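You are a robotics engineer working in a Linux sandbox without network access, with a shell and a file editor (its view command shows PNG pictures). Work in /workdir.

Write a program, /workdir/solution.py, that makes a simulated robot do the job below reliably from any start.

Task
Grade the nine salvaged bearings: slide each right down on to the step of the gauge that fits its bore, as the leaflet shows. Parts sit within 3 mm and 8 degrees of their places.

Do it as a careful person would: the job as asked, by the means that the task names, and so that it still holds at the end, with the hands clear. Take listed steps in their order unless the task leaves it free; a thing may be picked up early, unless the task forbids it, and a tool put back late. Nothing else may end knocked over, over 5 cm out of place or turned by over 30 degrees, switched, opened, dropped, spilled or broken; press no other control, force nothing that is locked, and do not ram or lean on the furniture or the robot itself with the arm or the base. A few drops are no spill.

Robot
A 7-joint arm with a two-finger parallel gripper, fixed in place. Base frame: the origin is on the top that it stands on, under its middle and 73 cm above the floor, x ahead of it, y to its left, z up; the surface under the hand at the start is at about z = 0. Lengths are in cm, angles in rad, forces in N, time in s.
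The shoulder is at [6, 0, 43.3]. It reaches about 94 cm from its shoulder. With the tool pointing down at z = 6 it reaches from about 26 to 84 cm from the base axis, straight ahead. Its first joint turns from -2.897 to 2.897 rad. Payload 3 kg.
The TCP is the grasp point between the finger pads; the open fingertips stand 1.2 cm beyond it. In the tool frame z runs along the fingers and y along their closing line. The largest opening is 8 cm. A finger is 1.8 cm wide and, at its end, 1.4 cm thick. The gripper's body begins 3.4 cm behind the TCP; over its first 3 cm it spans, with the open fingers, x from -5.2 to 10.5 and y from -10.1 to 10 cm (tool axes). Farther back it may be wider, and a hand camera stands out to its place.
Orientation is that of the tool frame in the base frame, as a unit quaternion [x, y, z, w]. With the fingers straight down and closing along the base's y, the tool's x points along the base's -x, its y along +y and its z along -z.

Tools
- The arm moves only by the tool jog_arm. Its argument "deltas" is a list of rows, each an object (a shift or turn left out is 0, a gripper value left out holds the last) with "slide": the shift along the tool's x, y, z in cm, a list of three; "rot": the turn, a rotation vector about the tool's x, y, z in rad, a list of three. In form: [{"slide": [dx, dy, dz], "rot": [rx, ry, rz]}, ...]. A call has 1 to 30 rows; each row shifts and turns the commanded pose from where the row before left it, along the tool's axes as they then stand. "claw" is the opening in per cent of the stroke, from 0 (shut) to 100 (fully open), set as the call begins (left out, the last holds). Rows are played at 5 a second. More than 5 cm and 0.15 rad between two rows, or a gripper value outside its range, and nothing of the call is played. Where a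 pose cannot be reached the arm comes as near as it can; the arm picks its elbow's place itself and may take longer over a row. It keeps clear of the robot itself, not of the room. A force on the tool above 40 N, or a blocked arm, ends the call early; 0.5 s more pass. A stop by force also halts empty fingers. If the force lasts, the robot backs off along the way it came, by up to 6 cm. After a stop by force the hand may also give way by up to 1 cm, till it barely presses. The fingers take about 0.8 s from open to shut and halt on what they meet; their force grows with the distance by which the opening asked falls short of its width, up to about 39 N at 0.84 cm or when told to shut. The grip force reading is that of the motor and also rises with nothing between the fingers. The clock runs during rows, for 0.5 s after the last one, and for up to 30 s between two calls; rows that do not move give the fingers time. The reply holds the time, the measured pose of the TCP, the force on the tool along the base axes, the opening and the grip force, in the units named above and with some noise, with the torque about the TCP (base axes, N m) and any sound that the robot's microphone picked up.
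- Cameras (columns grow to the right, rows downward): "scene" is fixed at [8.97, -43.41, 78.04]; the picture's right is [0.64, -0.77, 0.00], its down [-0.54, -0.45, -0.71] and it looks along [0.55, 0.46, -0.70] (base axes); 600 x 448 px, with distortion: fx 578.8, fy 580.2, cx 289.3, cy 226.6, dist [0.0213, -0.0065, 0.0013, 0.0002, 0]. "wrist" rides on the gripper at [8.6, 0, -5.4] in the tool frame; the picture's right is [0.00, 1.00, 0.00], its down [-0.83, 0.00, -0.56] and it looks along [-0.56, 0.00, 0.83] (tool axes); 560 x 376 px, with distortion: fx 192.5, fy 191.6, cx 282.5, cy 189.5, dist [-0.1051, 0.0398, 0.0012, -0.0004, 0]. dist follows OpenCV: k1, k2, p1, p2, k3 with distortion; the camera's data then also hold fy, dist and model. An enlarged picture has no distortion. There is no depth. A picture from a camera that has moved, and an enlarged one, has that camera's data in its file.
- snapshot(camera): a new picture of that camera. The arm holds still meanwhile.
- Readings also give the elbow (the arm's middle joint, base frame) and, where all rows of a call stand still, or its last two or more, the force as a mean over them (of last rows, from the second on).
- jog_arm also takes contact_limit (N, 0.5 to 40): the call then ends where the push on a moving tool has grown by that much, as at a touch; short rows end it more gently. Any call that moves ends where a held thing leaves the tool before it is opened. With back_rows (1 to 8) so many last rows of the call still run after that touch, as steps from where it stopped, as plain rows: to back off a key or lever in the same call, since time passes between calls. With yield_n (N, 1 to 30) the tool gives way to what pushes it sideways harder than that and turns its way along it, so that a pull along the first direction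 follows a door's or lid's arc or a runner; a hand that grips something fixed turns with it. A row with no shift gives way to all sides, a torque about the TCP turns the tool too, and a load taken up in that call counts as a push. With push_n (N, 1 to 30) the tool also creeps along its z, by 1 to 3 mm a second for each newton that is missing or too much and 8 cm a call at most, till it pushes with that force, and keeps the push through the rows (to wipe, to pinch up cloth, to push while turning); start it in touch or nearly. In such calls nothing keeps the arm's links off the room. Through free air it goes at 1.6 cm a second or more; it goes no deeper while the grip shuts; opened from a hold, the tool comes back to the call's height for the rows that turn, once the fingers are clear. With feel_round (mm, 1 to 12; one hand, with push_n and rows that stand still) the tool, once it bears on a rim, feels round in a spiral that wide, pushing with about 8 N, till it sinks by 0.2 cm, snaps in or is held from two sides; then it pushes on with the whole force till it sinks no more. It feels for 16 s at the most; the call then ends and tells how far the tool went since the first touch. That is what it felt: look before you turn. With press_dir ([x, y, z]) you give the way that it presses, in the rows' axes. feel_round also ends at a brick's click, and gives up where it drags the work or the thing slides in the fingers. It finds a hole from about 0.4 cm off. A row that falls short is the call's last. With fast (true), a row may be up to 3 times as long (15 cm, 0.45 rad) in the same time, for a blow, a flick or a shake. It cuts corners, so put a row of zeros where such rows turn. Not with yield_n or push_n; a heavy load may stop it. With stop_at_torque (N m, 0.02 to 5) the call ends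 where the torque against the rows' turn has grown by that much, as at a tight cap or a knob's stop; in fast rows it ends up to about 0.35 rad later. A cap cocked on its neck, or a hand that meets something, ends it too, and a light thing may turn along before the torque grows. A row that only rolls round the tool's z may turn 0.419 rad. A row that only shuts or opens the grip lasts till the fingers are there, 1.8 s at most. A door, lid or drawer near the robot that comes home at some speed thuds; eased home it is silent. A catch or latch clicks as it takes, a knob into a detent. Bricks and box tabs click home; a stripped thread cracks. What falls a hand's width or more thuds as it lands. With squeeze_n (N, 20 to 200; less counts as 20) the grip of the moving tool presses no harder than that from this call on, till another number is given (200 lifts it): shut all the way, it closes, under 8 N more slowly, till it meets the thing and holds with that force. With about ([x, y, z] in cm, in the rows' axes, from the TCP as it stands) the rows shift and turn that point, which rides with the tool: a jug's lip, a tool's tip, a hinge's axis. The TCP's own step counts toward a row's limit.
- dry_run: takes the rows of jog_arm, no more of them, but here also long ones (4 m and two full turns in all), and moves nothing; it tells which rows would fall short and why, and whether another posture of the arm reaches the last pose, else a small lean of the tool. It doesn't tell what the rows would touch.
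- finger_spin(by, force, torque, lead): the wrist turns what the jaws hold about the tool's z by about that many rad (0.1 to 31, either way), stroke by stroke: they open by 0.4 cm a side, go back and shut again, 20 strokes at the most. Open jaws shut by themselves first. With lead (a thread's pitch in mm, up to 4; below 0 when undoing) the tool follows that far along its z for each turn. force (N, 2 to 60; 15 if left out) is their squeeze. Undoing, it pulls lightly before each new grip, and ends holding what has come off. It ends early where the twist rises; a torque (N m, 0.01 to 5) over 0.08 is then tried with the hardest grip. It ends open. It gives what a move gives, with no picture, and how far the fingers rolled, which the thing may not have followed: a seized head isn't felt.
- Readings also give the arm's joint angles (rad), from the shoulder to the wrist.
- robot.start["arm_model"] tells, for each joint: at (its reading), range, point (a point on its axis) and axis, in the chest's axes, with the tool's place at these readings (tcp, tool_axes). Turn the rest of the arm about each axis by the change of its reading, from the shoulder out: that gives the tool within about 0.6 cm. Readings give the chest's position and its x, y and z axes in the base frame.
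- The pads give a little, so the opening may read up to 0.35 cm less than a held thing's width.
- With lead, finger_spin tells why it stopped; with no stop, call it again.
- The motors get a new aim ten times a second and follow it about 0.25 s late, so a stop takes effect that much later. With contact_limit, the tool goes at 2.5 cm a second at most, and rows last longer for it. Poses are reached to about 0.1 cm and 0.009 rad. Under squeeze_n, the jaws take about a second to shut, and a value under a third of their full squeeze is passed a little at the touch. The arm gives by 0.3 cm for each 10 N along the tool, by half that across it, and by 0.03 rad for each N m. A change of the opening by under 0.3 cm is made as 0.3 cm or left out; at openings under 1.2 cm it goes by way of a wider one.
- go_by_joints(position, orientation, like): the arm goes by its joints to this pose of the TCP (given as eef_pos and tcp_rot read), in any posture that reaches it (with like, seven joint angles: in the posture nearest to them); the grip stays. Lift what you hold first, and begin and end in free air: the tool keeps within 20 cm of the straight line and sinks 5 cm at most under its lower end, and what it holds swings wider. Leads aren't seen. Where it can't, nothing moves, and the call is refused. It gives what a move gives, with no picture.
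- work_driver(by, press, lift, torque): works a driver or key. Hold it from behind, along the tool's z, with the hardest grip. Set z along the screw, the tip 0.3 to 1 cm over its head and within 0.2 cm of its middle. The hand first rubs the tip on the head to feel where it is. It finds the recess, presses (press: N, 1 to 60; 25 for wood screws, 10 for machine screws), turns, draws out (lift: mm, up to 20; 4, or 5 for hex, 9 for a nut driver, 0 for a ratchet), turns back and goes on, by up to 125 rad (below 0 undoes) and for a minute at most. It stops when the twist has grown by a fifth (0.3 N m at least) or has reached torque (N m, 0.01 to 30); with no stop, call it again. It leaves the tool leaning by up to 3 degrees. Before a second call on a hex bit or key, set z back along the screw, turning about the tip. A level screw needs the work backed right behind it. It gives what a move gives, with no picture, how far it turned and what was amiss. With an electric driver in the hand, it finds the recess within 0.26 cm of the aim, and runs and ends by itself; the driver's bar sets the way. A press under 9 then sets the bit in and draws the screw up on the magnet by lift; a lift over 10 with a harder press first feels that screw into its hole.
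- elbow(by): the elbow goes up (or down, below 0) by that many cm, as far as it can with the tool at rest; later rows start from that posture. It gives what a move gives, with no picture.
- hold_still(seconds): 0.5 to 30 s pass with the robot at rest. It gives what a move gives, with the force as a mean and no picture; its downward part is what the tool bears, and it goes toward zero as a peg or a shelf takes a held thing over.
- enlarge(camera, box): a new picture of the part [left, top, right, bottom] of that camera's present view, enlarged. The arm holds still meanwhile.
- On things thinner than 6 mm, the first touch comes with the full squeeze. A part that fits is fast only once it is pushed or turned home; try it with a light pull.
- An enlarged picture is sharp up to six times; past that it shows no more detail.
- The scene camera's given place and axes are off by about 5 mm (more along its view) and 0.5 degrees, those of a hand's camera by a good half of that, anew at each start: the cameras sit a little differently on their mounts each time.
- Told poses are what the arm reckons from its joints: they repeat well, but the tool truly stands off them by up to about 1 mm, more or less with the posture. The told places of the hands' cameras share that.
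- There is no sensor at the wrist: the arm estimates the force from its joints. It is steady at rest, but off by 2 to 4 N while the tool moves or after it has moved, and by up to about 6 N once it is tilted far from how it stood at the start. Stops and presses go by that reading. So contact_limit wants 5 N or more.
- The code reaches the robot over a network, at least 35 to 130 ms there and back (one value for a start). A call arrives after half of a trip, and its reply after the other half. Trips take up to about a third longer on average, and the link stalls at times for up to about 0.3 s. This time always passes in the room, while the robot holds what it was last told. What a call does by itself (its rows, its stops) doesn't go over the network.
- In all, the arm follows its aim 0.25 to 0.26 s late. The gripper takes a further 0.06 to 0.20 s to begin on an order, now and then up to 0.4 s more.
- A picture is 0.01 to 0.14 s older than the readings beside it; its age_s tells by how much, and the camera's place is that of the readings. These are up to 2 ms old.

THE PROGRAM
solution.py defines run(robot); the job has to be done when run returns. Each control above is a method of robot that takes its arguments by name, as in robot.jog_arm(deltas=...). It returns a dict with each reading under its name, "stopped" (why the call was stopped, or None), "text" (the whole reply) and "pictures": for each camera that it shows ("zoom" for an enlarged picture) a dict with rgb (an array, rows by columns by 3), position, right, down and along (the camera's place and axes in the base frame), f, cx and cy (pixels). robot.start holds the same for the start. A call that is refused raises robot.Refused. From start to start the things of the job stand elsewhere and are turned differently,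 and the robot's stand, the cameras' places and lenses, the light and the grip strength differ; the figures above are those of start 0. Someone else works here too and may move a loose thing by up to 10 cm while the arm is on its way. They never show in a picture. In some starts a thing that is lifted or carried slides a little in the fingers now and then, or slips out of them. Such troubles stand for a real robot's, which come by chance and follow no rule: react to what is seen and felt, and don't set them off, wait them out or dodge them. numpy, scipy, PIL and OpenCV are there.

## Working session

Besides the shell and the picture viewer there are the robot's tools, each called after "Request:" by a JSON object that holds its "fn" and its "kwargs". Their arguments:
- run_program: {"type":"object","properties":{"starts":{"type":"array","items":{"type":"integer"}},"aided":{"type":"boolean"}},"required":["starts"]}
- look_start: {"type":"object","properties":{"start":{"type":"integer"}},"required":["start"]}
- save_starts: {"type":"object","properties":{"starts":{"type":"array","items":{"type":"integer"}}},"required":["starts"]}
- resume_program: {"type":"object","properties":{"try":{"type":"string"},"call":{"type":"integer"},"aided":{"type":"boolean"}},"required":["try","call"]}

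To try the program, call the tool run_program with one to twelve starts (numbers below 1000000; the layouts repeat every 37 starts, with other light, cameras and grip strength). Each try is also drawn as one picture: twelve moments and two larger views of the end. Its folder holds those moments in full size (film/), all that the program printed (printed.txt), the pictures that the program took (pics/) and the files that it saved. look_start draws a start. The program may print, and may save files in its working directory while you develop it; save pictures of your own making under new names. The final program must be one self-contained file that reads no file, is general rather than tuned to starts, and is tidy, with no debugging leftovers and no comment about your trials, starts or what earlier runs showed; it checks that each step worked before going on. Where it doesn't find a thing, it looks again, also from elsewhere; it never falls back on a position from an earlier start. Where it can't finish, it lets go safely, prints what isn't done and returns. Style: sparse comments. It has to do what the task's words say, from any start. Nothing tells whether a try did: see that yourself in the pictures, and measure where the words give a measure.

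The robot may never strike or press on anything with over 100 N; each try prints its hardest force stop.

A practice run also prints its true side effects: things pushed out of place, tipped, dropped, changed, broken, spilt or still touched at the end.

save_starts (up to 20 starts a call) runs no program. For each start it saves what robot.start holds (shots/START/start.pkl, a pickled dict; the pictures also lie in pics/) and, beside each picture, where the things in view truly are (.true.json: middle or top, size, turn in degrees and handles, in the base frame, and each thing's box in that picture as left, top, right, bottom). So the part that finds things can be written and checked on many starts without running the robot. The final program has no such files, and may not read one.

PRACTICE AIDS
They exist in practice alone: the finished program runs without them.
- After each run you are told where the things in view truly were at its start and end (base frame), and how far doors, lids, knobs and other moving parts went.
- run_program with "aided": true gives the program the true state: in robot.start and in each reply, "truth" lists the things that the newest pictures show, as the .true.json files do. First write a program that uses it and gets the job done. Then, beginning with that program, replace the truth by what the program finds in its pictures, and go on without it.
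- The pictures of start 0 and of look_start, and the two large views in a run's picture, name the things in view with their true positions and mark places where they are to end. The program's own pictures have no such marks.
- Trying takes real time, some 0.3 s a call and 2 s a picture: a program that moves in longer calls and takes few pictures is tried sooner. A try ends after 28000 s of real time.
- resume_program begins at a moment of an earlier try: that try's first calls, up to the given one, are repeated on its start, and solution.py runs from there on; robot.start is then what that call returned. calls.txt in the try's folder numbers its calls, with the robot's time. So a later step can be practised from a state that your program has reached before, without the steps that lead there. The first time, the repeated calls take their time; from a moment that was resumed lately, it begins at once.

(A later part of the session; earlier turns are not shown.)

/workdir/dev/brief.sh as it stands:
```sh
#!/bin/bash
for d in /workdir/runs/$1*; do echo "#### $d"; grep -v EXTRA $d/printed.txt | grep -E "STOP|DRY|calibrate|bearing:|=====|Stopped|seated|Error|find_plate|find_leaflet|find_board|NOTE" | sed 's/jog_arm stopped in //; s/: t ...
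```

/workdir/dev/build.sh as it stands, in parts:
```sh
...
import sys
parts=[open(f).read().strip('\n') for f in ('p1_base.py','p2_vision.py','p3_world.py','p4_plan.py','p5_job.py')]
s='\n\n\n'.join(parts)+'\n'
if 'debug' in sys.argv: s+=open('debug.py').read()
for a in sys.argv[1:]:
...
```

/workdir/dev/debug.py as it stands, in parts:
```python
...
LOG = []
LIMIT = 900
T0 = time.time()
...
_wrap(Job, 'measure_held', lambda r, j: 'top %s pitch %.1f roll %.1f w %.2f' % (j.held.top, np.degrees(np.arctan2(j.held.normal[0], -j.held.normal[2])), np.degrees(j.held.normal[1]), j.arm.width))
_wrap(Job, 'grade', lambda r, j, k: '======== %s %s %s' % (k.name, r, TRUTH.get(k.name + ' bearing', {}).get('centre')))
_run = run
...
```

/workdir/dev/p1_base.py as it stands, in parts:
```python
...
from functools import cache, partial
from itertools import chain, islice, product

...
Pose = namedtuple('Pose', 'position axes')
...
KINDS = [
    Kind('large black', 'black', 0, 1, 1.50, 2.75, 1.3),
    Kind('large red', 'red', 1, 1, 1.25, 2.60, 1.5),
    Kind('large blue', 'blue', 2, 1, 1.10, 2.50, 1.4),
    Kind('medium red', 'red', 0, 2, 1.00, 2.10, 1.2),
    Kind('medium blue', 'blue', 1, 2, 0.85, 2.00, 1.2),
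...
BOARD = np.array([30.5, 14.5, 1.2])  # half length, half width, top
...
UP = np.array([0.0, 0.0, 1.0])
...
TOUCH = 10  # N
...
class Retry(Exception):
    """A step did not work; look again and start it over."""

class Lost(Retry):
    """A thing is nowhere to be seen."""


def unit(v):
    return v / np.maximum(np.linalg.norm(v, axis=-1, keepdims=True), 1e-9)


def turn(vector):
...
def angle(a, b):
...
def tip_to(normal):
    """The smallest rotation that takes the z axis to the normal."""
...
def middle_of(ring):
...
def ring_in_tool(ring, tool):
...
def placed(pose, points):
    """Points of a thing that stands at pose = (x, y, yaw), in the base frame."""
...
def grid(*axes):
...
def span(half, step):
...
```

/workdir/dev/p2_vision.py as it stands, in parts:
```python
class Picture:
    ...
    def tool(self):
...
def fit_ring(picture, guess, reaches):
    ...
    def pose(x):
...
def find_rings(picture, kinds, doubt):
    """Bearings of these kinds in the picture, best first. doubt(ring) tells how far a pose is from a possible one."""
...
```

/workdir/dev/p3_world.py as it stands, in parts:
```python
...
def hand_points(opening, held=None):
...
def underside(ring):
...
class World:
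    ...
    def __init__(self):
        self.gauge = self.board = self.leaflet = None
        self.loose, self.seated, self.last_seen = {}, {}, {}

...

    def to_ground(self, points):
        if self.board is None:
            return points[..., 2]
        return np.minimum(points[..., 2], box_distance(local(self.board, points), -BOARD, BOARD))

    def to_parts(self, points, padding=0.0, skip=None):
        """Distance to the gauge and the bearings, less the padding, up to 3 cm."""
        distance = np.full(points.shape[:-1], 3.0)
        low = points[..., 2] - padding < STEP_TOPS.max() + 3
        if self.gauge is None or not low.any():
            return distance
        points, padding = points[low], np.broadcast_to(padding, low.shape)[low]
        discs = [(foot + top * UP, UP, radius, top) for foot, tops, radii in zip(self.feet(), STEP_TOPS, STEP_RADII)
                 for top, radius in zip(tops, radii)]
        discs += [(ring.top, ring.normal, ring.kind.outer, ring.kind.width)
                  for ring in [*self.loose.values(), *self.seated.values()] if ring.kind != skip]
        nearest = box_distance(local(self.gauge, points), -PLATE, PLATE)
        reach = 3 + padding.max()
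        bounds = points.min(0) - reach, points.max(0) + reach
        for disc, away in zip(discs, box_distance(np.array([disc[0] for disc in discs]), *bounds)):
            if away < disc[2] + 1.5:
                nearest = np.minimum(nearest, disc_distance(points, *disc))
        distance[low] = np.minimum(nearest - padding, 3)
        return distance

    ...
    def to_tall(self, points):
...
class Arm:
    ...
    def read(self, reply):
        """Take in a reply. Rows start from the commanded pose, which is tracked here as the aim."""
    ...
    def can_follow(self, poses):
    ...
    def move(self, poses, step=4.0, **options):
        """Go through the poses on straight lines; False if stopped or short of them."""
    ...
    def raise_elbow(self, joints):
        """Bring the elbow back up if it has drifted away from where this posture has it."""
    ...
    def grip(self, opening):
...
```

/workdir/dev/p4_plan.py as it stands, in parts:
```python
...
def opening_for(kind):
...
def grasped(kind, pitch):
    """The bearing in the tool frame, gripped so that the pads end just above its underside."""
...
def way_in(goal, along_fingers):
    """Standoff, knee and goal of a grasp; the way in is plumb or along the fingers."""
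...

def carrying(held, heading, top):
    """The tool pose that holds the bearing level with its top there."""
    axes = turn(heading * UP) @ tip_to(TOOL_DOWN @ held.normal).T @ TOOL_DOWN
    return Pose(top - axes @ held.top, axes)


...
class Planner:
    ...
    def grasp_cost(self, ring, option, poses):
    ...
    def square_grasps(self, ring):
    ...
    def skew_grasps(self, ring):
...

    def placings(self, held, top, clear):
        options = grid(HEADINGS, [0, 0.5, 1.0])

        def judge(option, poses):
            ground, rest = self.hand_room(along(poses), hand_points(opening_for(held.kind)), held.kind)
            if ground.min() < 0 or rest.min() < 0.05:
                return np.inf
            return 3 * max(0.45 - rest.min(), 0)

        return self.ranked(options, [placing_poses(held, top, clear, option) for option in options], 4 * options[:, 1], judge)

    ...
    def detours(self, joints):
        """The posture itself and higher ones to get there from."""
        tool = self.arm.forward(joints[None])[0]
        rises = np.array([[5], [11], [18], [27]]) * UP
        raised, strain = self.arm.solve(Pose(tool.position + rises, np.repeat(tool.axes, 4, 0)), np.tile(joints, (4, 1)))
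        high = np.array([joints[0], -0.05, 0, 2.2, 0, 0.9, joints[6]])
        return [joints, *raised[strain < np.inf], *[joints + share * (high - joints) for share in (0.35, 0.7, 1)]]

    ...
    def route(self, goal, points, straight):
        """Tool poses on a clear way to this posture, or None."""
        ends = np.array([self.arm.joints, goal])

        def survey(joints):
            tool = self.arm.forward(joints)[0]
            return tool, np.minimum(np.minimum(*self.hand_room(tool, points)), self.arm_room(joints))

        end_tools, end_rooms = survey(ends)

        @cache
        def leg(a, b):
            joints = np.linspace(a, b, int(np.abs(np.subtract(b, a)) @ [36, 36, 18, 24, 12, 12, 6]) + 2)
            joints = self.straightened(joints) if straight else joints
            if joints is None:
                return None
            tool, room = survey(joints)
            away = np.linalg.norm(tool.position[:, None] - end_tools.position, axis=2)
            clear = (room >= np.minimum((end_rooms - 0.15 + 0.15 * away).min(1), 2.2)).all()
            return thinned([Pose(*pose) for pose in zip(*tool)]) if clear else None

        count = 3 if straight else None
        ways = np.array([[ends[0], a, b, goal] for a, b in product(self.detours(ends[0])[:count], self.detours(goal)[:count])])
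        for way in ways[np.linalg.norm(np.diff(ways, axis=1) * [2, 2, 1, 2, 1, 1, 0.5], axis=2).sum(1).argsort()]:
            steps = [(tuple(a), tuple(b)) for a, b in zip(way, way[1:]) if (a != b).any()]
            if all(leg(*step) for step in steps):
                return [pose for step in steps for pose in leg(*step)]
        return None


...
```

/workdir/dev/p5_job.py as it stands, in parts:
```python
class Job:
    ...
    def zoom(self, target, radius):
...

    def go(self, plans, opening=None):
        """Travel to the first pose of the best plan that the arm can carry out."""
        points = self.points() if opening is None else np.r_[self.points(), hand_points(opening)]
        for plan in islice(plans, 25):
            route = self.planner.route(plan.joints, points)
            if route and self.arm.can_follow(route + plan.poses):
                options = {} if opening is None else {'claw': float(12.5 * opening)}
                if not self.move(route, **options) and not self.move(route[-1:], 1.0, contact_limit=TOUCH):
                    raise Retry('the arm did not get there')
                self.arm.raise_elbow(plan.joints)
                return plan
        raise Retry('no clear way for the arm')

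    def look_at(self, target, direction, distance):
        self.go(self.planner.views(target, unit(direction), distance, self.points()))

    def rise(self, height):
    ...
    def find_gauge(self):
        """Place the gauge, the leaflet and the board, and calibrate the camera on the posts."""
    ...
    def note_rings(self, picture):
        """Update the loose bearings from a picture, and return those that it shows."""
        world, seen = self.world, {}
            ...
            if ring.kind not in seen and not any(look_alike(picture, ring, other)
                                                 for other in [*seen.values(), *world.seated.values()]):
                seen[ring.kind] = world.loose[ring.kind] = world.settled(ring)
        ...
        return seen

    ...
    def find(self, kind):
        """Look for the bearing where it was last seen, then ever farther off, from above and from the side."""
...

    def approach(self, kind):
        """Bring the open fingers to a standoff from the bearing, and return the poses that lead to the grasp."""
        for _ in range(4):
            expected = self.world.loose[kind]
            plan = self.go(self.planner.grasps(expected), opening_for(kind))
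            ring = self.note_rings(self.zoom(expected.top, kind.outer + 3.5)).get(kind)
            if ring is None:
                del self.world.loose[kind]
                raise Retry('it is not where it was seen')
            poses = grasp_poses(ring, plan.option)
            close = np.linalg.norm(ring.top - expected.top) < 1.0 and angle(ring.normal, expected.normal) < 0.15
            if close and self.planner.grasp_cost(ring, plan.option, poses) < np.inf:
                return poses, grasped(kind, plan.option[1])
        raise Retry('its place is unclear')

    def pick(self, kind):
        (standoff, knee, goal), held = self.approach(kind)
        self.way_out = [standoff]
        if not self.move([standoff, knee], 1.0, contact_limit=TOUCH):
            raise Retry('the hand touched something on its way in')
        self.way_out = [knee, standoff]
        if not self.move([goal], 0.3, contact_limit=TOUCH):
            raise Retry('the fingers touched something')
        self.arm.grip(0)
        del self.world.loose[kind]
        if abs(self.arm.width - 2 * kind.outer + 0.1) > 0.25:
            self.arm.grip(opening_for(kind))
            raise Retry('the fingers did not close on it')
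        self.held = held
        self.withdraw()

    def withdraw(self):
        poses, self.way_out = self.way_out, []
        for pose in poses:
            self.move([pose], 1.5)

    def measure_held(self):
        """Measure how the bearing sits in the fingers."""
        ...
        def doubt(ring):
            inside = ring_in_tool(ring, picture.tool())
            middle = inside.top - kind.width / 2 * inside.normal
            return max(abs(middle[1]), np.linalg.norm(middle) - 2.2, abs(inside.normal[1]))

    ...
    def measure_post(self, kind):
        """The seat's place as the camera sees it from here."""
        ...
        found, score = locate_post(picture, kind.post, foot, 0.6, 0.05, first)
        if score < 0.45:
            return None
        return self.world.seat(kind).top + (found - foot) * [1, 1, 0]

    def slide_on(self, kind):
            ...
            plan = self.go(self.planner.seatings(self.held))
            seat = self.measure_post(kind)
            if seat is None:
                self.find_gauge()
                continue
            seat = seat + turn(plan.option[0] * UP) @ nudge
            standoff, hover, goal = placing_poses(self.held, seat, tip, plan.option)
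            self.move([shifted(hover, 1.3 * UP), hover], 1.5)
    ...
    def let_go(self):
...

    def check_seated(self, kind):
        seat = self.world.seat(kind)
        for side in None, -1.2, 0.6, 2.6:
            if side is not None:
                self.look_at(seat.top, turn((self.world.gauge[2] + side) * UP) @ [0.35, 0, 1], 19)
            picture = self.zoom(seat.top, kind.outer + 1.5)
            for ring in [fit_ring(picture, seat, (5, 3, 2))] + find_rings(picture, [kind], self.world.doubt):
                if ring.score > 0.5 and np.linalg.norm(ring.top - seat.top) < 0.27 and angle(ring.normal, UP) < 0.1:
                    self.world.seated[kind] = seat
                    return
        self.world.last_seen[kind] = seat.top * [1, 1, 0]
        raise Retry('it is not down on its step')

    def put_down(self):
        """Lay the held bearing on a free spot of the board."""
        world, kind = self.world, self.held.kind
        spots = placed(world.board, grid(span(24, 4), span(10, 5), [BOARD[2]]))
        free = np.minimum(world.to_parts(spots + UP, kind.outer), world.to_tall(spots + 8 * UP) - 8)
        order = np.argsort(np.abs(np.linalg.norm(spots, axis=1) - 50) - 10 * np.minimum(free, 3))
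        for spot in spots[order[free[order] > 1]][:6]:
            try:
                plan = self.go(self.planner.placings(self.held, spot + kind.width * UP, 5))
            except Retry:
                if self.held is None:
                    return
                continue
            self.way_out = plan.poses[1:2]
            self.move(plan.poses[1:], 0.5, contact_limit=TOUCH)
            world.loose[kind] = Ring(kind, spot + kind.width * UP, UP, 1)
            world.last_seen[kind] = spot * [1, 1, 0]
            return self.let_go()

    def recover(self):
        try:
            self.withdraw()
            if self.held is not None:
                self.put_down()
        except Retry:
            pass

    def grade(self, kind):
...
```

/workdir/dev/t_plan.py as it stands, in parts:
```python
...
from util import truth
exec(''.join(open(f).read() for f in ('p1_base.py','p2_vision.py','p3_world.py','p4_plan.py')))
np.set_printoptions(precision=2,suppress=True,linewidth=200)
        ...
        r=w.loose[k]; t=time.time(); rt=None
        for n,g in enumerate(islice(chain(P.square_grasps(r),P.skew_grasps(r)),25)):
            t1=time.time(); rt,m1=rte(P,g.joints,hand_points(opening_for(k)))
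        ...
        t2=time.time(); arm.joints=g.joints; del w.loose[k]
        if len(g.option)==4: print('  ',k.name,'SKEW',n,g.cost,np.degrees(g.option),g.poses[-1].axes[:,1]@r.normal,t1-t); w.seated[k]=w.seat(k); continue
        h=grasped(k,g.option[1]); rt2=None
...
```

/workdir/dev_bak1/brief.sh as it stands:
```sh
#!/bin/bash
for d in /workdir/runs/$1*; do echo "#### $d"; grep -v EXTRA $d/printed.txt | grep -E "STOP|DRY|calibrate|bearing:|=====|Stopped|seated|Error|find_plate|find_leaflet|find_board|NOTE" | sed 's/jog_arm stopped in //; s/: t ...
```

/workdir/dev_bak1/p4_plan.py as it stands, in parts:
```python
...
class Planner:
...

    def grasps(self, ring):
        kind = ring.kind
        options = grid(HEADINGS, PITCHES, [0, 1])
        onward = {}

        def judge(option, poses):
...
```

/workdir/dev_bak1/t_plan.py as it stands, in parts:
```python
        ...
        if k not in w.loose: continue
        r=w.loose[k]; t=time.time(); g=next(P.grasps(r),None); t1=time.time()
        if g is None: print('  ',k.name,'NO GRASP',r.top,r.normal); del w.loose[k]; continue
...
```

```bash
cd /workdir/dev; python3 - <<'P'
s=open('p4_plan.py').read()
s=s.replace('''def carrying(held''','''def adjusted_grasp(plan, old, new):
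    """The plan's poses, carried along from the old ring to the new one."""
    goal, change = plan.poses[-1], tip_to(new.normal) @ tip_to(old.normal).T
    return way_in(Pose(new.top + change @ (goal.position - old.top), change @ goal.axes), plan.option[2])


def stand_in(held, normal):
    """A bearing that faces this way and whose underside is level with the held one's lowest point."""
    low = ((underside(held) - middle_of(held)) @ normal).min()
    return held._replace(top=middle_of(held) + (low + held.kind.width) * normal, normal=normal)


def carrying(held''')
s=s.replace('''    def placings(self''','''    def grasps(self, ring):
        yield from islice(self.square_grasps(ring), 15)
        yield from self.skew_grasps(ring)

    def placings(self''')
s=s.replace("rises = np.array([[5], [11], [18], [27]]) * UP","rises = np.array([[2.5], [5], [8], [12], [18], [27]]) * UP")
s=s.replace("np.repeat(tool.axes, 4, 0)), np.tile(joints, (4, 1)))","np.repeat(tool.axes, 6, 0)), np.tile(joints, (6, 1)))")
s=s.replace("count = 3 if straight else None","count = 5 if straight else None")
open('p4_plan.py','w').write(s)

s=open('p1_base.py').read()
s=s.replace("chain, islice, product","islice, product")
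s=s.replace('''class Lost(Retry):
    """A thing is nowhere to be seen."""
''','''class Lost(Retry):
    """A bearing is nowhere to be seen."""


class Moved(Retry):
    """The gauge is not where it was measured."""
''')
open('p1_base.py','w').write(s)

s=open('p3_world.py').read()
s=s.replace("self.loose, self.seated, self.last_seen = {}, {}, {}","self.loose, self.last_seen, self.seated = {}, {}, []")
s=s.replace("for ring in [*self.loose.values(), *self.seated.values()] if ring.kind != skip]","for ring in [*self.loose.values(), *map(self.seat, self.seated)] if ring.kind != skip]")
s=s.replace('''    def to_ground(self''','''    def is_seated(self, ring):
        return np.linalg.norm(ring.top - self.seat(ring.kind).top) < 0.22 and angle(ring.normal, UP) < 0.1

    def to_ground(self''')
open('p3_world.py','w').write(s)

s=open('p5_job.py').read()
old=s[s.index("    def go(self, plans"):s.index("    def look_at(")]
new='''    def go(self, plans, opening=None):
        """Travel to the first pose of the best plan that the arm can carry out."""
        points = self.points() if opening is None else np.r_[self.points(), hand_points(opening)]
        options = {} if opening is None else {'claw': float(12.5 * opening)}
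        for plan in islice(plans, 25):
            for straight in True, False:
                route = self.planner.route(plan.joints, points, straight)
                if route and self.arm.can_follow(route + plan.poses):
                    if not self.move(route, **options) and not self.move(route[-1:], 1.0, contact_limit=TOUCH):
                        raise Retry('the arm did not get there')
                    self.arm.raise_elbow(plan.joints)
                    return plan
        raise Retry('no clear way for the arm')

'''
s=s.replace(old,new)
s=s.replace("*world.seated.values()]):","*map(world.seat, world.seated)]):")

old=s[s.index("    def approach(self"):s.index("    def withdraw(")]
new='''    def approach(self, kind):
        """Bring the open fingers to a standoff from the bearing, and return the poses that lead to the grasp."""
        for _ in range(4):
            expected = self.world.loose[kind]
            plan = self.go(self.planner.grasps(expected), opening_for(kind))
            ring = self.note_rings(self.zoom(expected.top, kind.outer + 3.5)).get(kind)
            if ring is None:
                raise Retry('it is not where it was seen')
            poses = adjusted_grasp(plan, expected, ring)
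            close = np.linalg.norm(ring.top - expected.top) < 1.0 and angle(ring.normal, expected.normal) < 0.15
            if close and self.planner.grasp_cost(ring, plan.option, poses) < np.inf:
                return poses
        raise Retry('its place is unclear')

    def pick(self, kind):
        try:
            standoff, knee, goal = self.approach(kind)
        finally:
            ring = self.world.loose.pop(kind)
        self.way_out = [standoff]
        if not self.move([standoff, knee], 1.0, contact_limit=TOUCH):
            raise Retry('the hand touched something on its way in')
        self.way_out = [knee, standoff]
        if not self.move([goal], 0.3, contact_limit=TOUCH):
            raise Retry('the fingers touched something')
        self.arm.grip(0)
        held = ring_in_tool(ring, goal)
        skew = abs(held.normal[1])
        if not -0.35 < self.arm.width - 2 * kind.outer < 0.15 + skew * kind.width:
            self.arm.grip(opening_for(kind))
            raise Retry('the fingers did not close on it')
        self.held = held
        self.withdraw()
        if skew > 0.07:
            raise Retry('it has to be laid flat first')

'''
s=s.replace(old,new)
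s=s.replace("""            middle = inside.top - kind.width / 2 * inside.normal
""","""            middle = middle_of(inside)
""")
s=s.replace("""        if score < 0.45:
            return None
""","""        if score < 0.45:
            raise Moved('its post is not where it was seen')
""")
s=s.replace("""            seat = self.measure_post(kind)
            if seat is None:
                self.find_gauge()
                continue
            seat = seat + turn(plan.option[0] * UP) @ nudge
""","""            seat = self.measure_post(kind) + turn(plan.option[0] * UP) @ nudge
""")
old=s[s.index("    def check_seated("):]
new='''    def check_seated(self, kind):
        seat = self.world.seat(kind)
        self.world.last_seen[kind] = seat.top * [1, 1, 0]
        for side in None, -1.2, 0.6, 2.6:
            if side is not None:
                self.look_at(seat.top, turn((self.world.gauge[2] + side) * UP) @ [0.35, 0, 1], 19)
            picture = self.zoom(seat.top, kind.outer + 1.5)
            for ring in [fit_ring(picture, seat, (5, 3, 2))] + find_rings(picture, [kind], self.world.doubt):
                if ring.score > 0.5 and self.world.is_seated(ring):
                    return self.world.seated.append(kind)
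        raise Retry('it is not down on its step')

    def put_down(self):
        """Lay the held bearing on a free spot of the board: flat, or else rim first."""
        world, kind = self.world, self.held.kind
        spots = placed(world.board, grid(span(24, 4), span(10, 5), [BOARD[2]]))
        free = np.minimum(world.to_parts(spots + UP, kind.outer), world.to_tall(spots + 8 * UP) - 8)
        order = np.argsort(np.linalg.norm(spots - self.arm.pose.position, axis=1) + np.abs(np.linalg.norm(spots, axis=1) - 50)
                           - 15 * np.minimum(free, 3))
        for normal, spot in product((self.held.normal, grasped(kind, np.pi / 4).normal), spots[order[free[order] > 1]][:5]):
            with suppress(Retry):
                plan = self.go(self.planner.placings(stand_in(self.held, normal), spot + kind.width * UP, 5))
                self.way_out = plan.poses[1:2]
                self.move(plan.poses[1:], 0.5, contact_limit=TOUCH)
                world.last_seen[kind] = spot * [1, 1, 0]
                self.let_go()
            if self.held is None:
                return

    def recover(self):
        with suppress(Retry):
            self.withdraw()
            if self.held is not None:
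                self.put_down()

    def grade(self, kind):
        for _ in range(6):
            try:
                if self.held is None:
                    self.find(kind)
                    if self.world.is_seated(self.world.loose[kind]):
                        del self.world.loose[kind]
                        return self.check_seated(kind)
                    self.pick(kind)
                self.slide_on(self.held.kind)
                return self.check_seated(kind)
            except Retry as reason:
                print(f'{kind.name} bearing: {reason}')
                self.recover()
                if isinstance(reason, Lost):
                    return
                if isinstance(reason, Moved):
                    self.find_gauge()

    def run(self):
        self.rise(38)
        self.find_gauge()
        self.survey()
        seated = self.world.seated
        for step in 1, 2, 3:
            for kind in 2 * [kind for kind in KINDS if kind.step == step]:
                if sum(other.post == kind.post for other in seated) == step - 1:
                    self.grade(kind)


def run(robot):
    job = Job(robot)
    try:
        job.run()
    except (Retry, robot.Refused) as reason:
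        print(f'Stopped: {reason}')
        job.recover()
    job.rise(22)
    missing = [kind.name for kind in KINDS if kind not in job.world.seated]
    print('Not seated: ' + ', '.join(missing) if missing else 'All nine bearings are seated.')
'''
s=s.replace(old,new)
open('p5_job.py','w').write(s)

s=open('debug.py').read()
s=s.replace("'======== %s %s %s' % (k.name, r,","'======== %s %s %s' % (k.name, k in j.world.seated,")
s=s.replace("LIMIT = 900","LIMIT = 1500")
open('debug.py','w').write(s)
s=open('t_plan.py').read()
s=s.replace("chain(P.square_grasps(r),P.skew_grasps(r))","P.grasps(r)").replace("w.seated[k]=w.seat(k)","w.seated.append(k)")
open('t_plan.py','w').write(s)
P
./build.sh debug
```

```text
1329 lines
```

Request:
{"fn": "run_program", "kwargs": {"starts": [3,25,14,4], "aided": true}}

```text
start 3: the program ran to its end; ended at 521 s after 261 calls; force stops 0; side effects: none; picture: runs/014_start3/film.png
truly, at the start (base frame, cm): large black bearing middle [43.3, 63.0, 1.9], turned -87.0 degrees; medium red bearing middle [54.4, 61.5, 1.8], turned 174.0 degrees; small blue bearing middle [22.5, 20.8, 1.7], turned -98.0 degrees; large red bearing middle [15.6, 22.6, 2.0], turned 45.0 degrees; medium blue bearing middle [18.0, 33.9, 1.8], turned 54.0 degrees; small black bearing middle [47.6, 50.2, 1.7], turned 137.0 degrees; large blue bearing middle [57.1, 44.9, 1.9], turned 112.0 degrees; medium black bearing middle [6.8, 24.4, 1.5], turned -19.0 degrees; small red bearing middle [21.9, 28.3, 1.6], turned 45.0 degrees; leaflet middle [12.6, 62.5, 13.3], turned 55.0 degrees; bearing gauge middle [32.9, 42.1, 5.3], turned 45.0 degrees; bearing board middle [33.9, 41.0, 0.6], turned 45.0 degrees
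truly, at the end (base frame, cm): large black bearing middle [26.5, 36.4, 4.3], turned -117.0 degrees; medium red bearing middle [26.5, 36.4, 6.2], turned 6.0 degrees; small blue bearing middle [26.5, 36.4, 8.0], turned -113.0 degrees; large red bearing middle [32.5, 42.4, 4.4], turned 45.0 degrees; medium blue bearing middle [32.5, 42.4, 6.4], turned 53.0 degrees; small black bearing middle [32.5, 42.4, 8.2], turned 137.0 degrees; large blue bearing middle [38.5, 48.5, 4.3], turned 82.0 degrees; medium black bearing middle [38.5, 48.5, 6.3], turned -16.0 degrees; small red bearing middle [38.6, 48.5, 7.9], turned 0.0 degrees; bearing gauge middle [32.9, 42.1, 5.3], turned 45.0 degrees; bearing board middle [33.9, 41.0, 0.6], turned 45.0 degrees; leaflet middle [12.6, 62.5, 13.3], turned 55.0 degrees
36.43 10.55] tilt 0.4 ERR [-0.04  0.03  0.05]/0
  [ 639 1.4] measure_held: top [-0.35  0.03  0.55] pitch 35.0 roll 0.3 w 3.08
  [ 653 1.2] find_rings: #57 doubt
        small blue 0.89 c [26.51 36.45  8.  ] tilt 0.2 ERR [ 0.01  0.05 -0.  ]/0
  [ 653 22.2] grade: ======== small blue True [26.5, 36.4, 8.0]
  [ 660 2.4] go: cost 0.6 opt [60. 30.  0.] at [47.63 50.22 10.67] q [ 0.98  1.13 -0.13  1.08  0.04  1.45 -0.17] plan-q [ 0.07  0.   -0.12 -0.    0.1  -0.   -0.05]
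  [ 662 0.9] find_rings: #58 doubt
        small black 0.98 c [47.57 50.18  1.64] tilt 0.5 ERR [-0.13 -0.02 -0.06]/0
  [ 676 0.9] find_rings: #59 doubt
        small black 0.91 c [47.52 50.1   9.4 ] tilt 0.3 ERR [-0.08 -0.    0.  ]/0
  [ 676 0.9] measure_held: top [-0.36  0.02  0.72] pitch 29.8 roll -0.2 w 2.89
  [ 681 0.6] go: cost 0.2 opt [60.  0.] at [34.82 46.54 13.05] q [ 1.14  0.75 -0.13  1.74  0.08  1.18 -0.08] plan-q [ 0.11  0.01 -0.12  0.    0.09  0.   -0.06]
  [ 682 0.2] locate_post: #60 post 1 shift [0.01 0.   0.01] score 0.90
  [ 688 1.6] find_rings: #61 doubt
        small black 0.94 c [32.55 42.43 10.54] tilt 0.3 ERR [-0.05 -0.07 -0.06]/0
  [ 688 1.6] measure_held: top [-0.36  0.02  0.72] pitch 29.7 roll 0.3 w 2.89
  [ 705 1.7] find_rings: #62 doubt
        small black 0.90 c [32.49 42.43  8.14] tilt 0.1 ERR [-0.01  0.03 -0.06]/0
  [ 705 8.5] grade: ======== small black True [32.5, 42.4, 8.2]
  [ 725 10.5] go: cost 2.1 opt [105.  20.   0.] at [21.93 28.12 10.68] q [ 1.28  0.34 -0.18  2.71 -0.46  0.39 -0.28] plan-q [ 0.09  0.   -0.07  0.    0.06 -0.02 -0.04]
  [ 727 0.7] find_rings: #63 doubt
        small red 0.95 c [21.87 28.26  1.62] tilt 0.2 ERR [-0.03 -0.04  0.02]/0
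  [ 743 1.0] find_rings: #64 doubt
        small red 0.94 c [21.8  28.24  9.49] tilt 0.2 ERR [-0.1  -0.06 -0.01]/0
  [ 743 1.0] measure_held: top [-0.38  0.02  0.64] pitch 19.8 roll -0.0 w 2.26
  [ 753 1.5] go: cost 0.4 opt [60.  0.] at [41.71 53.89 12.6 ] q [ 1.08  0.92 -0.11  1.43  0.07  1.14 -0.1 ] plan-q [ 0.08  0.01 -0.11 -0.    0.09  0.   -0.05]
  [ 755 0.3] locate_post: #65 post 2 shift [0.03 0.02 0.03] score 0.87
  [ 761 0.9] find_rings: #66 doubt
        small red 0.92 c [38.48 48.47 10.19] tilt 0.2 ERR [-0.02 -0.03 -0.01]/0
  [ 761 1.0] measure_held: top [-0.38  0.02  0.64] pitch 19.8 roll -0.1 w 2.26
  [ 777 1.5] find_rings: #67 doubt
        small red 0.86 c [38.51 48.42  7.91] tilt 0.2 ERR [-0.09 -0.08  0.01]/0
  [ 777 16.8] grade: ======== small red True [38.6, 48.5, 7.9]
All nine bearings are seated.

start 25: the program ran to its end; ended at 453 s after 212 calls; force stops 0; side effects: none; picture: runs/014_start25/film.png
truly, at the start (base frame, cm): large black bearing middle [76.5, 20.9, 1.9], turned -161.0 degrees; medium red bearing middle [84.5, 9.5, 1.8], turned 0.0 degrees; small blue bearing middle [38.9, -3.1, 1.7], turned -99.0 degrees; large red bearing middle [35.7, 11.1, 2.0], turned -162.0 degrees; medium blue bearing middle [38.8, 20.8, 1.8], turned 33.0 degrees; small black bearing middle [76.6, 14.2, 1.7], turned 98.0 degrees; large blue bearing middle [82.1, -0.4, 1.9], turned -8.0 degrees; medium black bearing middle [27.9, 25.4, 1.3], turned -167.0 degrees; small red bearing middle [41.9, 12.2, 1.6], turned 28.0 degrees; leaflet middle [55.5, 38.6, 13.3], turned -4.0 degrees
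truly, at the end (base frame, cm): large black bearing middle [49.5, 12.0, 4.3], turned -52.0 degrees; medium red bearing middle [49.5, 12.0, 6.2], turned -165.0 degrees; small blue bearing middle [49.5, 12.0, 8.0], turned -85.0 degrees; large red bearing middle [58.0, 12.0, 4.4], turned -97.0 degrees; medium blue bearing middle [58.0, 12.0, 6.4], turned 2.0 degrees; small black bearing middle [58.0, 12.0, 8.2], turned 23.0 degrees; large blue bearing middle [66.5, 12.0, 4.3], turned -69.0 degrees; medium black bearing middle [66.5, 12.0, 6.3], turned 44.0 degrees; small red bearing middle [66.5, 12.0, 7.9], turned -92.0 degrees; bearing gauge middle [58.0, 11.5, 5.3], turned 0.0 degrees; bearing board middle [58.0, 10.0, 0.6], turned 0.0 degrees; leaflet middle [55.5, 38.6, 13.3], turned -4.0 degrees
 11.86 10.52] tilt 0.2 ERR [-0.05 -0.04  0.02]/1
  [ 510 1.4] measure_held: top [-0.37 -0.01  0.48] pitch 34.8 roll 0.3 w 3.08
  [ 523 1.2] find_rings: #48 doubt
        small blue 0.88 c [49.51 11.91  8.03] tilt 0.5 ERR [ 0.01 -0.09  0.03]/0
  [ 523 7.1] grade: ======== small blue True [49.5, 12.0, 8.0]
  [ 530 2.5] go: cost 1.0 opt [90. 35.  0.] at [76.53 14.16 10.66] q [ 0.44  1.16 -0.17  1.11 -0.45  1.15 -0.98] plan-q [ 0.03  0.01 -0.05 -0.01  0.05 -0.   -0.02]
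  [ 532 0.8] find_rings: #49 doubt
        small black 0.95 c [76.59 14.09  1.68] tilt 0.7 ERR [-0.01 -0.11 -0.02]/0
  [ 546 1.2] find_rings: #50 doubt
        small black 0.93 c [76.67 14.07  9.53] tilt 0.7 ERR [-0.03 -0.03  0.03]/0
  [ 546 1.2] measure_held: top [-0.38 -0.    0.61] pitch 34.5 roll 0.4 w 2.88
  [ 554 0.6] go: cost 0.3 opt [15.  0.] at [61.81 12.93 12.98] q [ 0.38  0.88 -0.18  1.52  0.12  1.36 -0.11] plan-q [ 0.15  0.01 -0.18 -0.    0.13  0.   -0.08]
  [ 556 0.2] locate_post: #51 post 1 shift [ 0.07 -0.02  0.03] score 0.74
  [ 560 1.5] find_rings: #52 doubt
        small black 0.93 c [57.99 11.9  10.52] tilt 0.3 ERR [-0.11 -0.1   0.02]/0
  [ 560 1.5] measure_held: top [-0.39 -0.    0.61] pitch 34.3 roll 0.1 w 2.88
  [ 574 2.0] find_rings: #53 doubt
        small black 0.86 c [58.   11.9   8.18] tilt 0.4 ERR [ 0.   -0.1  -0.02]/0
  [ 574 9.2] grade: ======== small black True [58.0, 12.0, 8.2]
  [ 596 11.0] go: cost 2.1 opt [150.  35.   0.] at [41.8  12.15 10.65] q [ 0.8   0.43 -0.37  2.58 -2.04  0.4  -0.12] plan-q [ 0.4   0.04 -0.37 -0.03 -0.01 -0.13  0.11]
  [ 599 0.8] find_rings: #54 doubt
        small red 0.92 c [41.84 12.18  1.61] tilt 0.4 ERR [-0.06 -0.02  0.01]/0
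  [ 611 0.9] find_rings: #55 doubt
        small red 0.85 c [41.78 12.24  9.4 ] tilt 0.4 ERR [-0.12 -0.06  0.  ]/0
  [ 611 0.9] measure_held: top [-0.49 -0.    0.67] pitch 34.6 roll 0.3 w 2.30
  [ 620 1.5] go: cost 0.8 opt [30.  0.] at [69.94 13.9  12.7 ] q [ 0.38  1.19 -0.22  0.94  0.05  1.61 -0.3 ] plan-q [ 0.1   0.02 -0.19 -0.01  0.17 -0.   -0.06]
  [ 621 0.2] locate_post: #56 post 2 shift [0.07 0.04 0.03] score 0.79
  [ 626 1.0] find_rings: #57 doubt
        small red 0.92 c [66.5  11.94 10.28] tilt 0.2 ERR [ 0.   -0.06  0.08]/1
  [ 626 1.0] measure_held: top [-0.49 -0.    0.67] pitch 34.7 roll 0.1 w 2.27
  [ 640 1.0] find_rings: #58 doubt
        small red 0.91 c [66.52 11.91  7.95] tilt 0.2 ERR [ 0.02 -0.09  0.05]/0
  [ 640 16.7] grade: ======== small red True [66.5, 12.0, 7.9]
All nine bearings are seated.

start 14: the program ran to its end; ended at 398 s after 217 calls; force stops 0; side effects: none; picture: runs/014_start14/film.png
truly, at the start (base frame, cm): large black bearing middle [59.4, 35.4, 1.9], turned 45.0 degrees; medium red bearing middle [70.7, 34.7, 1.8], turned 45.0 degrees; small blue bearing middle [39.7, -5.9, 1.7], turned -172.0 degrees; large red bearing middle [32.0, -3.2, 2.0], turned 5.0 degrees; medium blue bearing middle [32.5, 9.2, 1.8], turned 45.0 degrees; small black bearing middle [65.0, 28.3, 1.7], turned 45.0 degrees; large blue bearing middle [74.0, 28.5, 1.9], turned 153.0 degrees; medium black bearing middle [20.5, 0.2, 0.6], turned 29.0 degrees; small red bearing middle [36.1, 2.7, 1.6], turned -125.0 degrees; bearing gauge middle [50.6, 17.3, 5.3], turned 45.0 degrees; bearing board middle [51.6, 16.3, 0.6], turned 45.0 degrees; leaflet middle [31.2, 38.6, 13.3], turned 53.0 degrees
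truly, at the end (base frame, cm): large black bearing middle [44.2, 11.7, 4.3], turned 74.0 degrees; medium red bearing middle [44.2, 11.7, 6.2], turned -60.0 degrees; small blue bearing middle [44.2, 11.7, 8.0], turned -142.0 degrees; large red bearing middle [50.2, 17.7, 4.4], turned 5.0 degrees; medium blue bearing middle [50.2, 17.7, 6.4], turned 60.0 degrees; small black bearing middle [50.2, 17.7, 8.2], turned 45.0 degrees; large blue bearing middle [56.2, 23.7, 4.3], turned -117.0 degrees; medium black bearing middle [56.2, 23.7, 6.3], turned 29.0 degrees; small red bearing middle [56.2, 23.7, 7.9], turned -111.0 degrees; bearing gauge middle [50.6, 17.3, 5.3], turned 45.0 degrees; bearing board middle [51.6, 16.3, 0.6], turned 45.0 degrees; leaflet middle [31.2, 38.6, 13.3], turned 53.0 degrees
0.03]/0
  [ 496 1.3] measure_held: top [-0.32 -0.04  0.59] pitch 24.9 roll -0.2 w 2.89
  [ 512 1.8] find_rings: #53 doubt
        small black 0.85 c [50.26 17.64  8.17] tilt 0.3 ERR [ 0.06 -0.06 -0.03]/0
  [ 512 8.2] grade: ======== small black True [50.2, 17.7, 8.2]
  [ 518 1.8] go: cost 0.4 opt [15. 35.  0.] at [36.08  2.59 10.6 ] q [ 0.42  0.42 -0.26  2.56  0.06  0.78 -0.16] plan-q [ 0.28  0.02 -0.24 -0.    0.16 -0.   -0.12]
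  [ 520 0.6] find_rings: #54 doubt
        small red 0.85 c [36.08  2.7   1.59] tilt 1.0 ERR [-0.02 -0.   -0.01]/0
  [ 533 0.9] find_rings: #55 doubt
        small red 0.84 c [36.    2.68  9.44] tilt 0.5 ERR [ 0.   -0.02  0.04]/0
  [ 533 0.9] measure_held: top [-0.44 -0.03  0.7 ] pitch 34.6 roll -0.2 w 2.30
  [ 539 0.9] go: cost 0.3 opt [30.  0.] at [59.75 25.69 12.76] q [ 0.55  0.95 -0.12  1.38  0.05  1.42 -0.1 ] plan-q [ 0.08  0.   -0.11 -0.    0.08  0.   -0.05]
  [ 541 0.3] locate_post: #56 post 2 shift [-0.01  0.02  0.04] score 0.76
  [ 546 0.8] find_rings: #57 doubt
        small red 0.87 c [56.25 23.67 10.25] tilt 0.1 ERR [ 0.05 -0.03  0.05]/0
  [ 546 0.9] measure_held: top [-0.44 -0.03  0.7 ] pitch 34.6 roll -0.2 w 2.30
    STOP jog_arm stopped in row 7: the force on the tool changed by as much as was asked; the commanded pos [56.34, 23.74, 10.43] [0.3, -0.3, -1.9] 2.3
    EXTRA {'stopped in row 7': "the force on the tool changed by as much as was asked; the commanded pose now lies on the row's line, as far along as the tool got"}
  [ 555 1.0] find_rings: #58 doubt
        small red 0.89 c [56.3  23.69  9.23] tilt 5.7 ERR [ 0.   -0.01  0.03]/5
  [ 555 1.0] measure_held: top [-0.44 -0.03  0.69] pitch 29.0 roll -0.1 w 2.30
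  [ 560 0.9] find_rings: #59 doubt
        small red 0.89 c [56.12 23.7  11.55] tilt 5.8 ERR [ 0.02 -0.1   0.05]/5
  [ 560 0.9] measure_held: top [-0.43 -0.03  0.68] pitch 28.8 roll -0.0 w 2.30
  [ 565 0.5] go: cost 0.1 opt [30.  0.] at [60.54 26.15 12.68] q [ 0.54  0.9  -0.1   1.47  0.05  1.28 -0.09] plan-q [ 0.07  0.   -0.09  0.01  0.08 -0.   -0.04]
  [ 566 0.2] locate_post: #60 post 2 shift [0.02 0.03 0.05] score 0.76
  [ 571 0.9] find_rings: #61 doubt
        small red 0.89 c [56.27 23.7  10.23] tilt 0.4 ERR [0.07 0.   0.03]/1
  [ 571 0.9] measure_held: top [-0.43 -0.03  0.68] pitch 29.0 roll 0.3 w 2.30
  [ 586 1.3] find_rings: #62 doubt
        small red 0.84 c [56.25 23.71  7.94] tilt 0.7 ERR [0.05 0.01 0.04]/0
  [ 586 10.7] grade: ======== small red True [56.2, 23.7, 7.9]
All nine bearings are seated.

start 4: the program ran to its end; ended at 425 s after 213 calls; force stops 0; side effects: none; picture: runs/014_start4/film.png
truly, at the start (base frame, cm): large black bearing middle [72.7, 10.8, 1.9], turned -121.0 degrees; medium red bearing middle [77.8, 1.0, 1.8], turned -9.0 degrees; small blue bearing middle [36.4, -5.3, 1.7], turned 21.0 degrees; large red bearing middle [25.8, -0.5, 2.0], turned -10.0 degrees; medium blue bearing middle [37.2, 12.6, 1.8], turned -55.0 degrees; small black bearing middle [70.3, 0.2, 1.7], turned 27.0 degrees; large blue bearing middle [67.8, -15.0, 1.8], turned -29.0 degrees; medium black bearing middle [21.1, 8.9, 1.2], turned -90.0 degrees; small red bearing middle [35.7, 2.5, 1.6], turned -124.0 degrees; leaflet middle [62.3, 30.3, 13.3], turned 1.0 degrees; bearing gauge middle [53.0, 1.5, 5.3], turned 0.0 degrees; bearing board middle [53.0, 0.0, 0.6], turned 0.0 degrees
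truly, at the end (base frame, cm): large black bearing middle [44.5, 2.0, 4.3], turned 149.0 degrees; medium red bearing middle [44.5, 2.0, 6.2], turned -84.0 degrees; small blue bearing middle [44.5, 2.0, 8.0], turned 21.0 degrees; large red bearing middle [53.0, 2.0, 4.4], turned 80.0 degrees; medium blue bearing middle [53.0, 2.0, 6.4], turned -101.0 degrees; small black bearing middle [53.0, 2.0, 8.2], turned 27.0 degrees; large blue bearing middle [61.5, 2.0, 4.3], turned -123.0 degrees; medium black bearing middle [61.5, 2.0, 6.3], turned -45.0 degrees; small red bearing middle [61.5, 2.0, 7.9], turned 130.0 degrees; bearing gauge middle [53.0, 1.5, 5.3], turned 0.0 degrees; bearing board middle [53.0, 0.0, 0.6], turned 0.0 degrees; leaflet middle [62.3, 30.3, 13.3], turned 1.0 degrees
7 c [44.52  1.98  8.03] tilt 0.2 ERR [ 0.02 -0.02  0.03]/0
  [ 513 1.5] measure_held: top [-0.34 -0.01  0.58] pitch 24.8 roll 0.2 w 3.11
  [ 520 1.2] find_rings: #50 doubt
        small blue 0.86 c [44.51  1.99  8.01] tilt 0.2 ERR [ 0.01 -0.01  0.01]/0
  [ 520 11.1] grade: ======== small blue True [44.5, 2.0, 8.0]
  [ 526 2.2] go: cost 0.6 opt [ 0. 30.  0.] at [70.25  0.17 10.58] q [ 0.09  1.1  -0.14  1.15  0.12  1.42 -0.05] plan-q [ 0.09  0.01 -0.14 -0.    0.12  0.   -0.06]
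  [ 528 0.6] find_rings: #51 doubt
        small black 0.97 c [70.28  0.16  1.66] tilt 0.5 ERR [-0.02 -0.04 -0.04]/0
  [ 539 1.1] find_rings: #52 doubt
        small black 0.90 c [70.29  0.24  9.31] tilt 0.5 ERR [-0.01  0.04  0.01]/0
  [ 539 1.1] measure_held: top [-0.42 -0.01  0.69] pitch 30.0 roll 0.2 w 2.89
  [ 543 0.6] go: cost 0.2 opt [0. 0.] at [57.75  1.95 13.23] q [ 0.18  0.69 -0.16  1.87  0.13  1.13 -0.06] plan-q [ 0.15  0.01 -0.16 -0.    0.11  0.01 -0.07]
  [ 545 0.2] locate_post: #53 post 1 shift [0.01 0.03 0.03] score 0.84
  [ 550 1.4] find_rings: #54 doubt
        small black 0.91 c [52.99  1.95 10.54] tilt 0.6 ERR [-0.01 -0.05  0.04]/0
  [ 550 1.5] measure_held: top [-0.42 -0.01  0.69] pitch 29.6 roll 0.1 w 2.89
  [ 564 1.8] find_rings: #55 doubt
        small black 0.88 c [53.01  1.95  8.14] tilt 0.1 ERR [ 0.01 -0.05 -0.06]/0
  [ 564 8.3] grade: ======== small black True [53.0, 2.0, 8.2]
  [ 576 6.5] go: cost 1.7 opt [105.  35.   0.] at [35.66  2.42 10.66] q [ 0.58  0.35 -0.32  2.76 -1.47  0.5  -0.1 ] plan-q [ 0.27  0.02 -0.26  0.    0.03 -0.09 -0.01]
  [ 579 0.8] find_rings: #56 doubt
        small red 0.96 c [35.66  2.49  1.63] tilt 0.2 ERR [-0.04 -0.01  0.03]/0
  [ 592 0.9] find_rings: #57 doubt
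        small red 0.89 c [35.63  2.49  9.51] tilt 0.6 ERR [-0.07 -0.01  0.11]/0
  [ 592 0.9] measure_held: top [-0.46 -0.    0.65] pitch 34.4 roll 0.5 w 2.29
  [ 600 1.4] go: cost 0.6 opt [0. 0.] at [65.55  1.81 12.87] q [ 0.18  0.95 -0.21  1.39  0.18  1.42 -0.08] plan-q [ 0.16  0.01 -0.21  0.    0.17  0.01 -0.1 ]
  [ 602 0.2] locate_post: #58 post 2 shift [0.04 0.06 0.03] score 0.84
  [ 606 1.0] find_rings: #59 doubt
        small red 0.94 c [61.51  1.99 10.19] tilt 0.5 ERR [ 0.01 -0.01 -0.01]/1
  [ 606 1.1] measure_held: top [-0.46 -0.    0.65] pitch 34.5 roll 0.2 w 2.29
  [ 623 1.3] find_rings: #60 doubt
        small red 0.84 c [61.5   1.96  7.91] tilt 0.3 ERR [ 0.   -0.04  0.01]/0
  [ 623 12.5] grade: ======== small red True [61.5, 2.0, 7.9]
All nine bearings are seated.
```

```bash
/workdir/dev/brief.sh 014
```

```text
#### /workdir/runs/014_start14
  [   4 1.4] find_plate: ('#None', ('ERR', ([ 0.15,  0.7 , -0.42])), 0.69)
  [   5 0.8] find_plate: ('#None', ('ERR', ([ 0.02, -0.18, -0.42])), 0.65)
  [  12 1.1] find_plate: ('#1', ('ERR', ([ 0.15, -0.05, -0.42])), 0.74)
  [  21 0.4] find_leaflet: (('ERR', ([ 0.19, -0.  , -0.46])), 0.7)
  [  52 0.1] calibrate: (([ 0.12, -0.24,  0.05]), ([-0.4 , -1.99,  0.49]), ('ERR', ([-0.04,  0.03, -0.29])), ([0.09, 0.04, 0.06, 0.13, 0.12, 0.12]))
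  [  52 0.4] find_leaflet: (('ERR', ([ 0.07, -0.  , -0.46])), 0.7)
  [  53 0.4] find_board: (('ERR', ([-0.1 , -0.15, -0.18])), 0.81)
  [ 157 10.7] grade: ======== large black True [44.2, 11.7, 4.3]
  [ 209 7.4] grade: ======== large red True [50.2, 17.7, 4.4]
  [ 258 7.9] grade: ======== large blue True [56.2, 23.7, 4.3]
  [ 312 8.0] grade: ======== medium red True [44.2, 11.7, 6.2]
  [ 365 9.2] grade: ======== medium blue True [50.2, 17.7, 6.4]
  [ 421 12.7] grade: ======== medium black True [56.2, 23.7, 6.3]
  [ 462 7.5] grade: ======== small blue True [44.2, 11.7, 8.0]
  [ 512 8.2] grade: ======== small black True [50.2, 17.7, 8.2]
    STOP row 7 [56.34, 23.74, 10.43] [0.3, -0.3, -1.9] 2.3
  [ 586 10.7] grade: ======== small red True [56.2, 23.7, 7.9]
All nine bearings are seated.
#### /workdir/runs/014_start25
  [   7 2.5] find_plate: ('#None', ([58.12, 11.5 , -1.15]), 0.75)
  [   8 1.0] find_plate: ('#None', ([57.62, 12.25,  0.26]), 0.52)
  [  16 1.1] find_plate: ('#1', ('ERR', ([ 0.25, -0.12,  0.  ])), 0.69)
  [  24 0.4] find_leaflet: (('ERR', ([0.38, 0.65, 1.05])), 0.64)
  [  58 0.1] calibrate: (([ 0.11, -0.21, -0.45]), ([-0.27, -5.03,  0.88]), ('ERR', ([-0.08, -0.08, -0.28])), ([0.14, 0.16, 0.07, 0.11, 0.13, 0.14]))
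  [  58 0.3] find_leaflet: (('ERR', ([ 0.12, -0.1 , -0.66])), 0.68)
  [  59 0.4] find_board: (('ERR', ([-0.14, -0.27, -0.16])), 0.8)
  [ 171 17.0] grade: ======== large black True [49.5, 12.0, 4.3]
  [ 230 10.5] grade: ======== large red True [58.0, 12.0, 4.4]
  [ 285 12.4] grade: ======== large blue True [66.5, 12.0, 4.3]
  [ 345 8.8] grade: ======== medium red True [49.5, 12.0, 6.2]
  [ 400 9.2] grade: ======== medium blue True [58.0, 12.0, 6.4]
  [ 473 16.9] grade: ======== medium black True [66.5, 12.0, 6.3]
  [ 523 7.1] grade: ======== small blue True [49.5, 12.0, 8.0]
  [ 574 9.2] grade: ======== small black True [58.0, 12.0, 8.2]
  [ 640 16.7] grade: ======== small red True [66.5, 12.0, 7.9]
All nine bearings are seated.
#### /workdir/runs/014_start3
  [   6 1.9] find_plate: ('#None', ('ERR', ([ 0.48,  0.15, -0.16])), 0.61)
  [   7 1.2] find_plate: ('#None', ('ERR', ([-0.52, -0.48, -0.16])), 0.57)
  [  16 1.2] find_plate: ('#1', ('ERR', ([ 0.23, -0.23,  0.42])), 0.7)
  [  23 0.4] find_leaflet: (('ERR', ([-0.14,  0.33, -0.61])), 0.59)
  [  56 0.1] calibrate: (([ 0.14,  0.15, -0.65]), ([ 0.59,  2.96, -0.5 ]), ('ERR', ([-0.06, -0.05,  0.17])), ([0.1 , 0.06, 0.06, 0.03, 0.06, 0.07]))
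  [  57 0.4] find_leaflet: (('ERR', ([-0.04, -0.1 , -0.27])), 0.56)
  [  57 0.4] find_board: (('ERR', ([ 0.13, -0.01,  0.17])), 0.79)
  [ 161 10.0] grade: ======== large black True [26.5, 36.4, 4.3]
  [ 215 10.2] grade: ======== large red True [32.5, 42.4, 4.4]
  [ 261 8.0] grade: ======== large blue True [38.5, 48.5, 4.3]
  [ 321 8.2] grade: ======== medium red True [26.5, 36.4, 6.2]
  [ 375 11.2] grade: ======== medium blue True [32.5, 42.4, 6.4]
medium black bearing: it has to be laid flat first
  [ 529 61.0] grade: ======== medium black True [38.5, 48.5, 6.3]
    STOP row 4: the held thing left the tool; the commanded pose is now the measured one [22.43, 20.8, 10.21] [-0.4, -1.3, 1.7] 0.0
small blue bearing: it slipped out of the fingers
    STOP row 5: the held thing left the tool; the commanded pose is now the measured one [22.22, 21.07, 10.79] [-2.0, -0.5, 1.0] 0.31
small blue bearing: it slipped out of the fingers
small blue bearing: it cannot be seen in the fingers
    STOP row 1: the held thing left the tool; the commanded pose is now the measured one [23.52, 21.41, 10.62] [-0.6, 0.9, 2.5] 0.0
  [ 653 22.2] grade: ======== small blue True [26.5, 36.4, 8.0]
  [ 705 8.5] grade: ======== small black True [32.5, 42.4, 8.2]
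  [ 777 16.8] grade: ======== small red True [38.6, 48.5, 7.9]
All nine bearings are seated.
#### /workdir/runs/014_start4
  [   4 1.1] find_plate: ('#None', ('ERR', ([-0.5 , -0.38,  0.57])), 0.78)
  [   5 0.8] find_plate: ('#None', ('ERR', ([-0.62,  0.5 ,  0.  ])), 0.72)
  [  12 1.1] find_plate: ('#1', ('ERR', ([-0.25,  0.  ,  0.  ])), 0.72)
  [  21 0.4] find_leaflet: (('ERR', ([-0.42,  0.32, -2.36])), 0.61)
  [  55 0.1] calibrate: (([-0.13,  0.18,  0.22]), ([-0.83, -0.53, -0.16]), ('ERR', ([-0.03, -0.05, -0.26])), ([0.04, 0.04, 0.04, 0.05, 0.06, 0.07]))
  [  55 0.4] find_leaflet: (('ERR', ([-0.3 ,  0.57, -2.36])), 0.59)
  [  56 0.4] find_board: (('ERR', ([-0.09, -0.11, -0.26])), 0.86)
  [ 200 25.6] grade: ======== large black True [44.5, 2.0, 4.3]
  [ 254 8.1] grade: ======== large red True [53.0, 2.0, 4.4]
  [ 306 8.8] grade: ======== large blue True [61.5, 2.0, 4.3]
  [ 358 9.4] grade: ======== medium red True [44.5, 2.0, 6.2]
  [ 411 9.1] grade: ======== medium blue True [53.0, 2.0, 6.4]
  [ 460 9.7] grade: ======== medium black True [61.5, 2.0, 6.3]
    STOP row 12 [44.46, 1.99, 9.18] [3.1, 0.4, 3.6] 3.11
  [ 520 11.1] grade: ======== small blue True [44.5, 2.0, 8.0]
  [ 564 8.3] grade: ======== small black True [53.0, 2.0, 8.2]
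  [ 623 12.5] grade: ======== small red True [61.5, 2.0, 7.9]
All nine bearings are seated.
```

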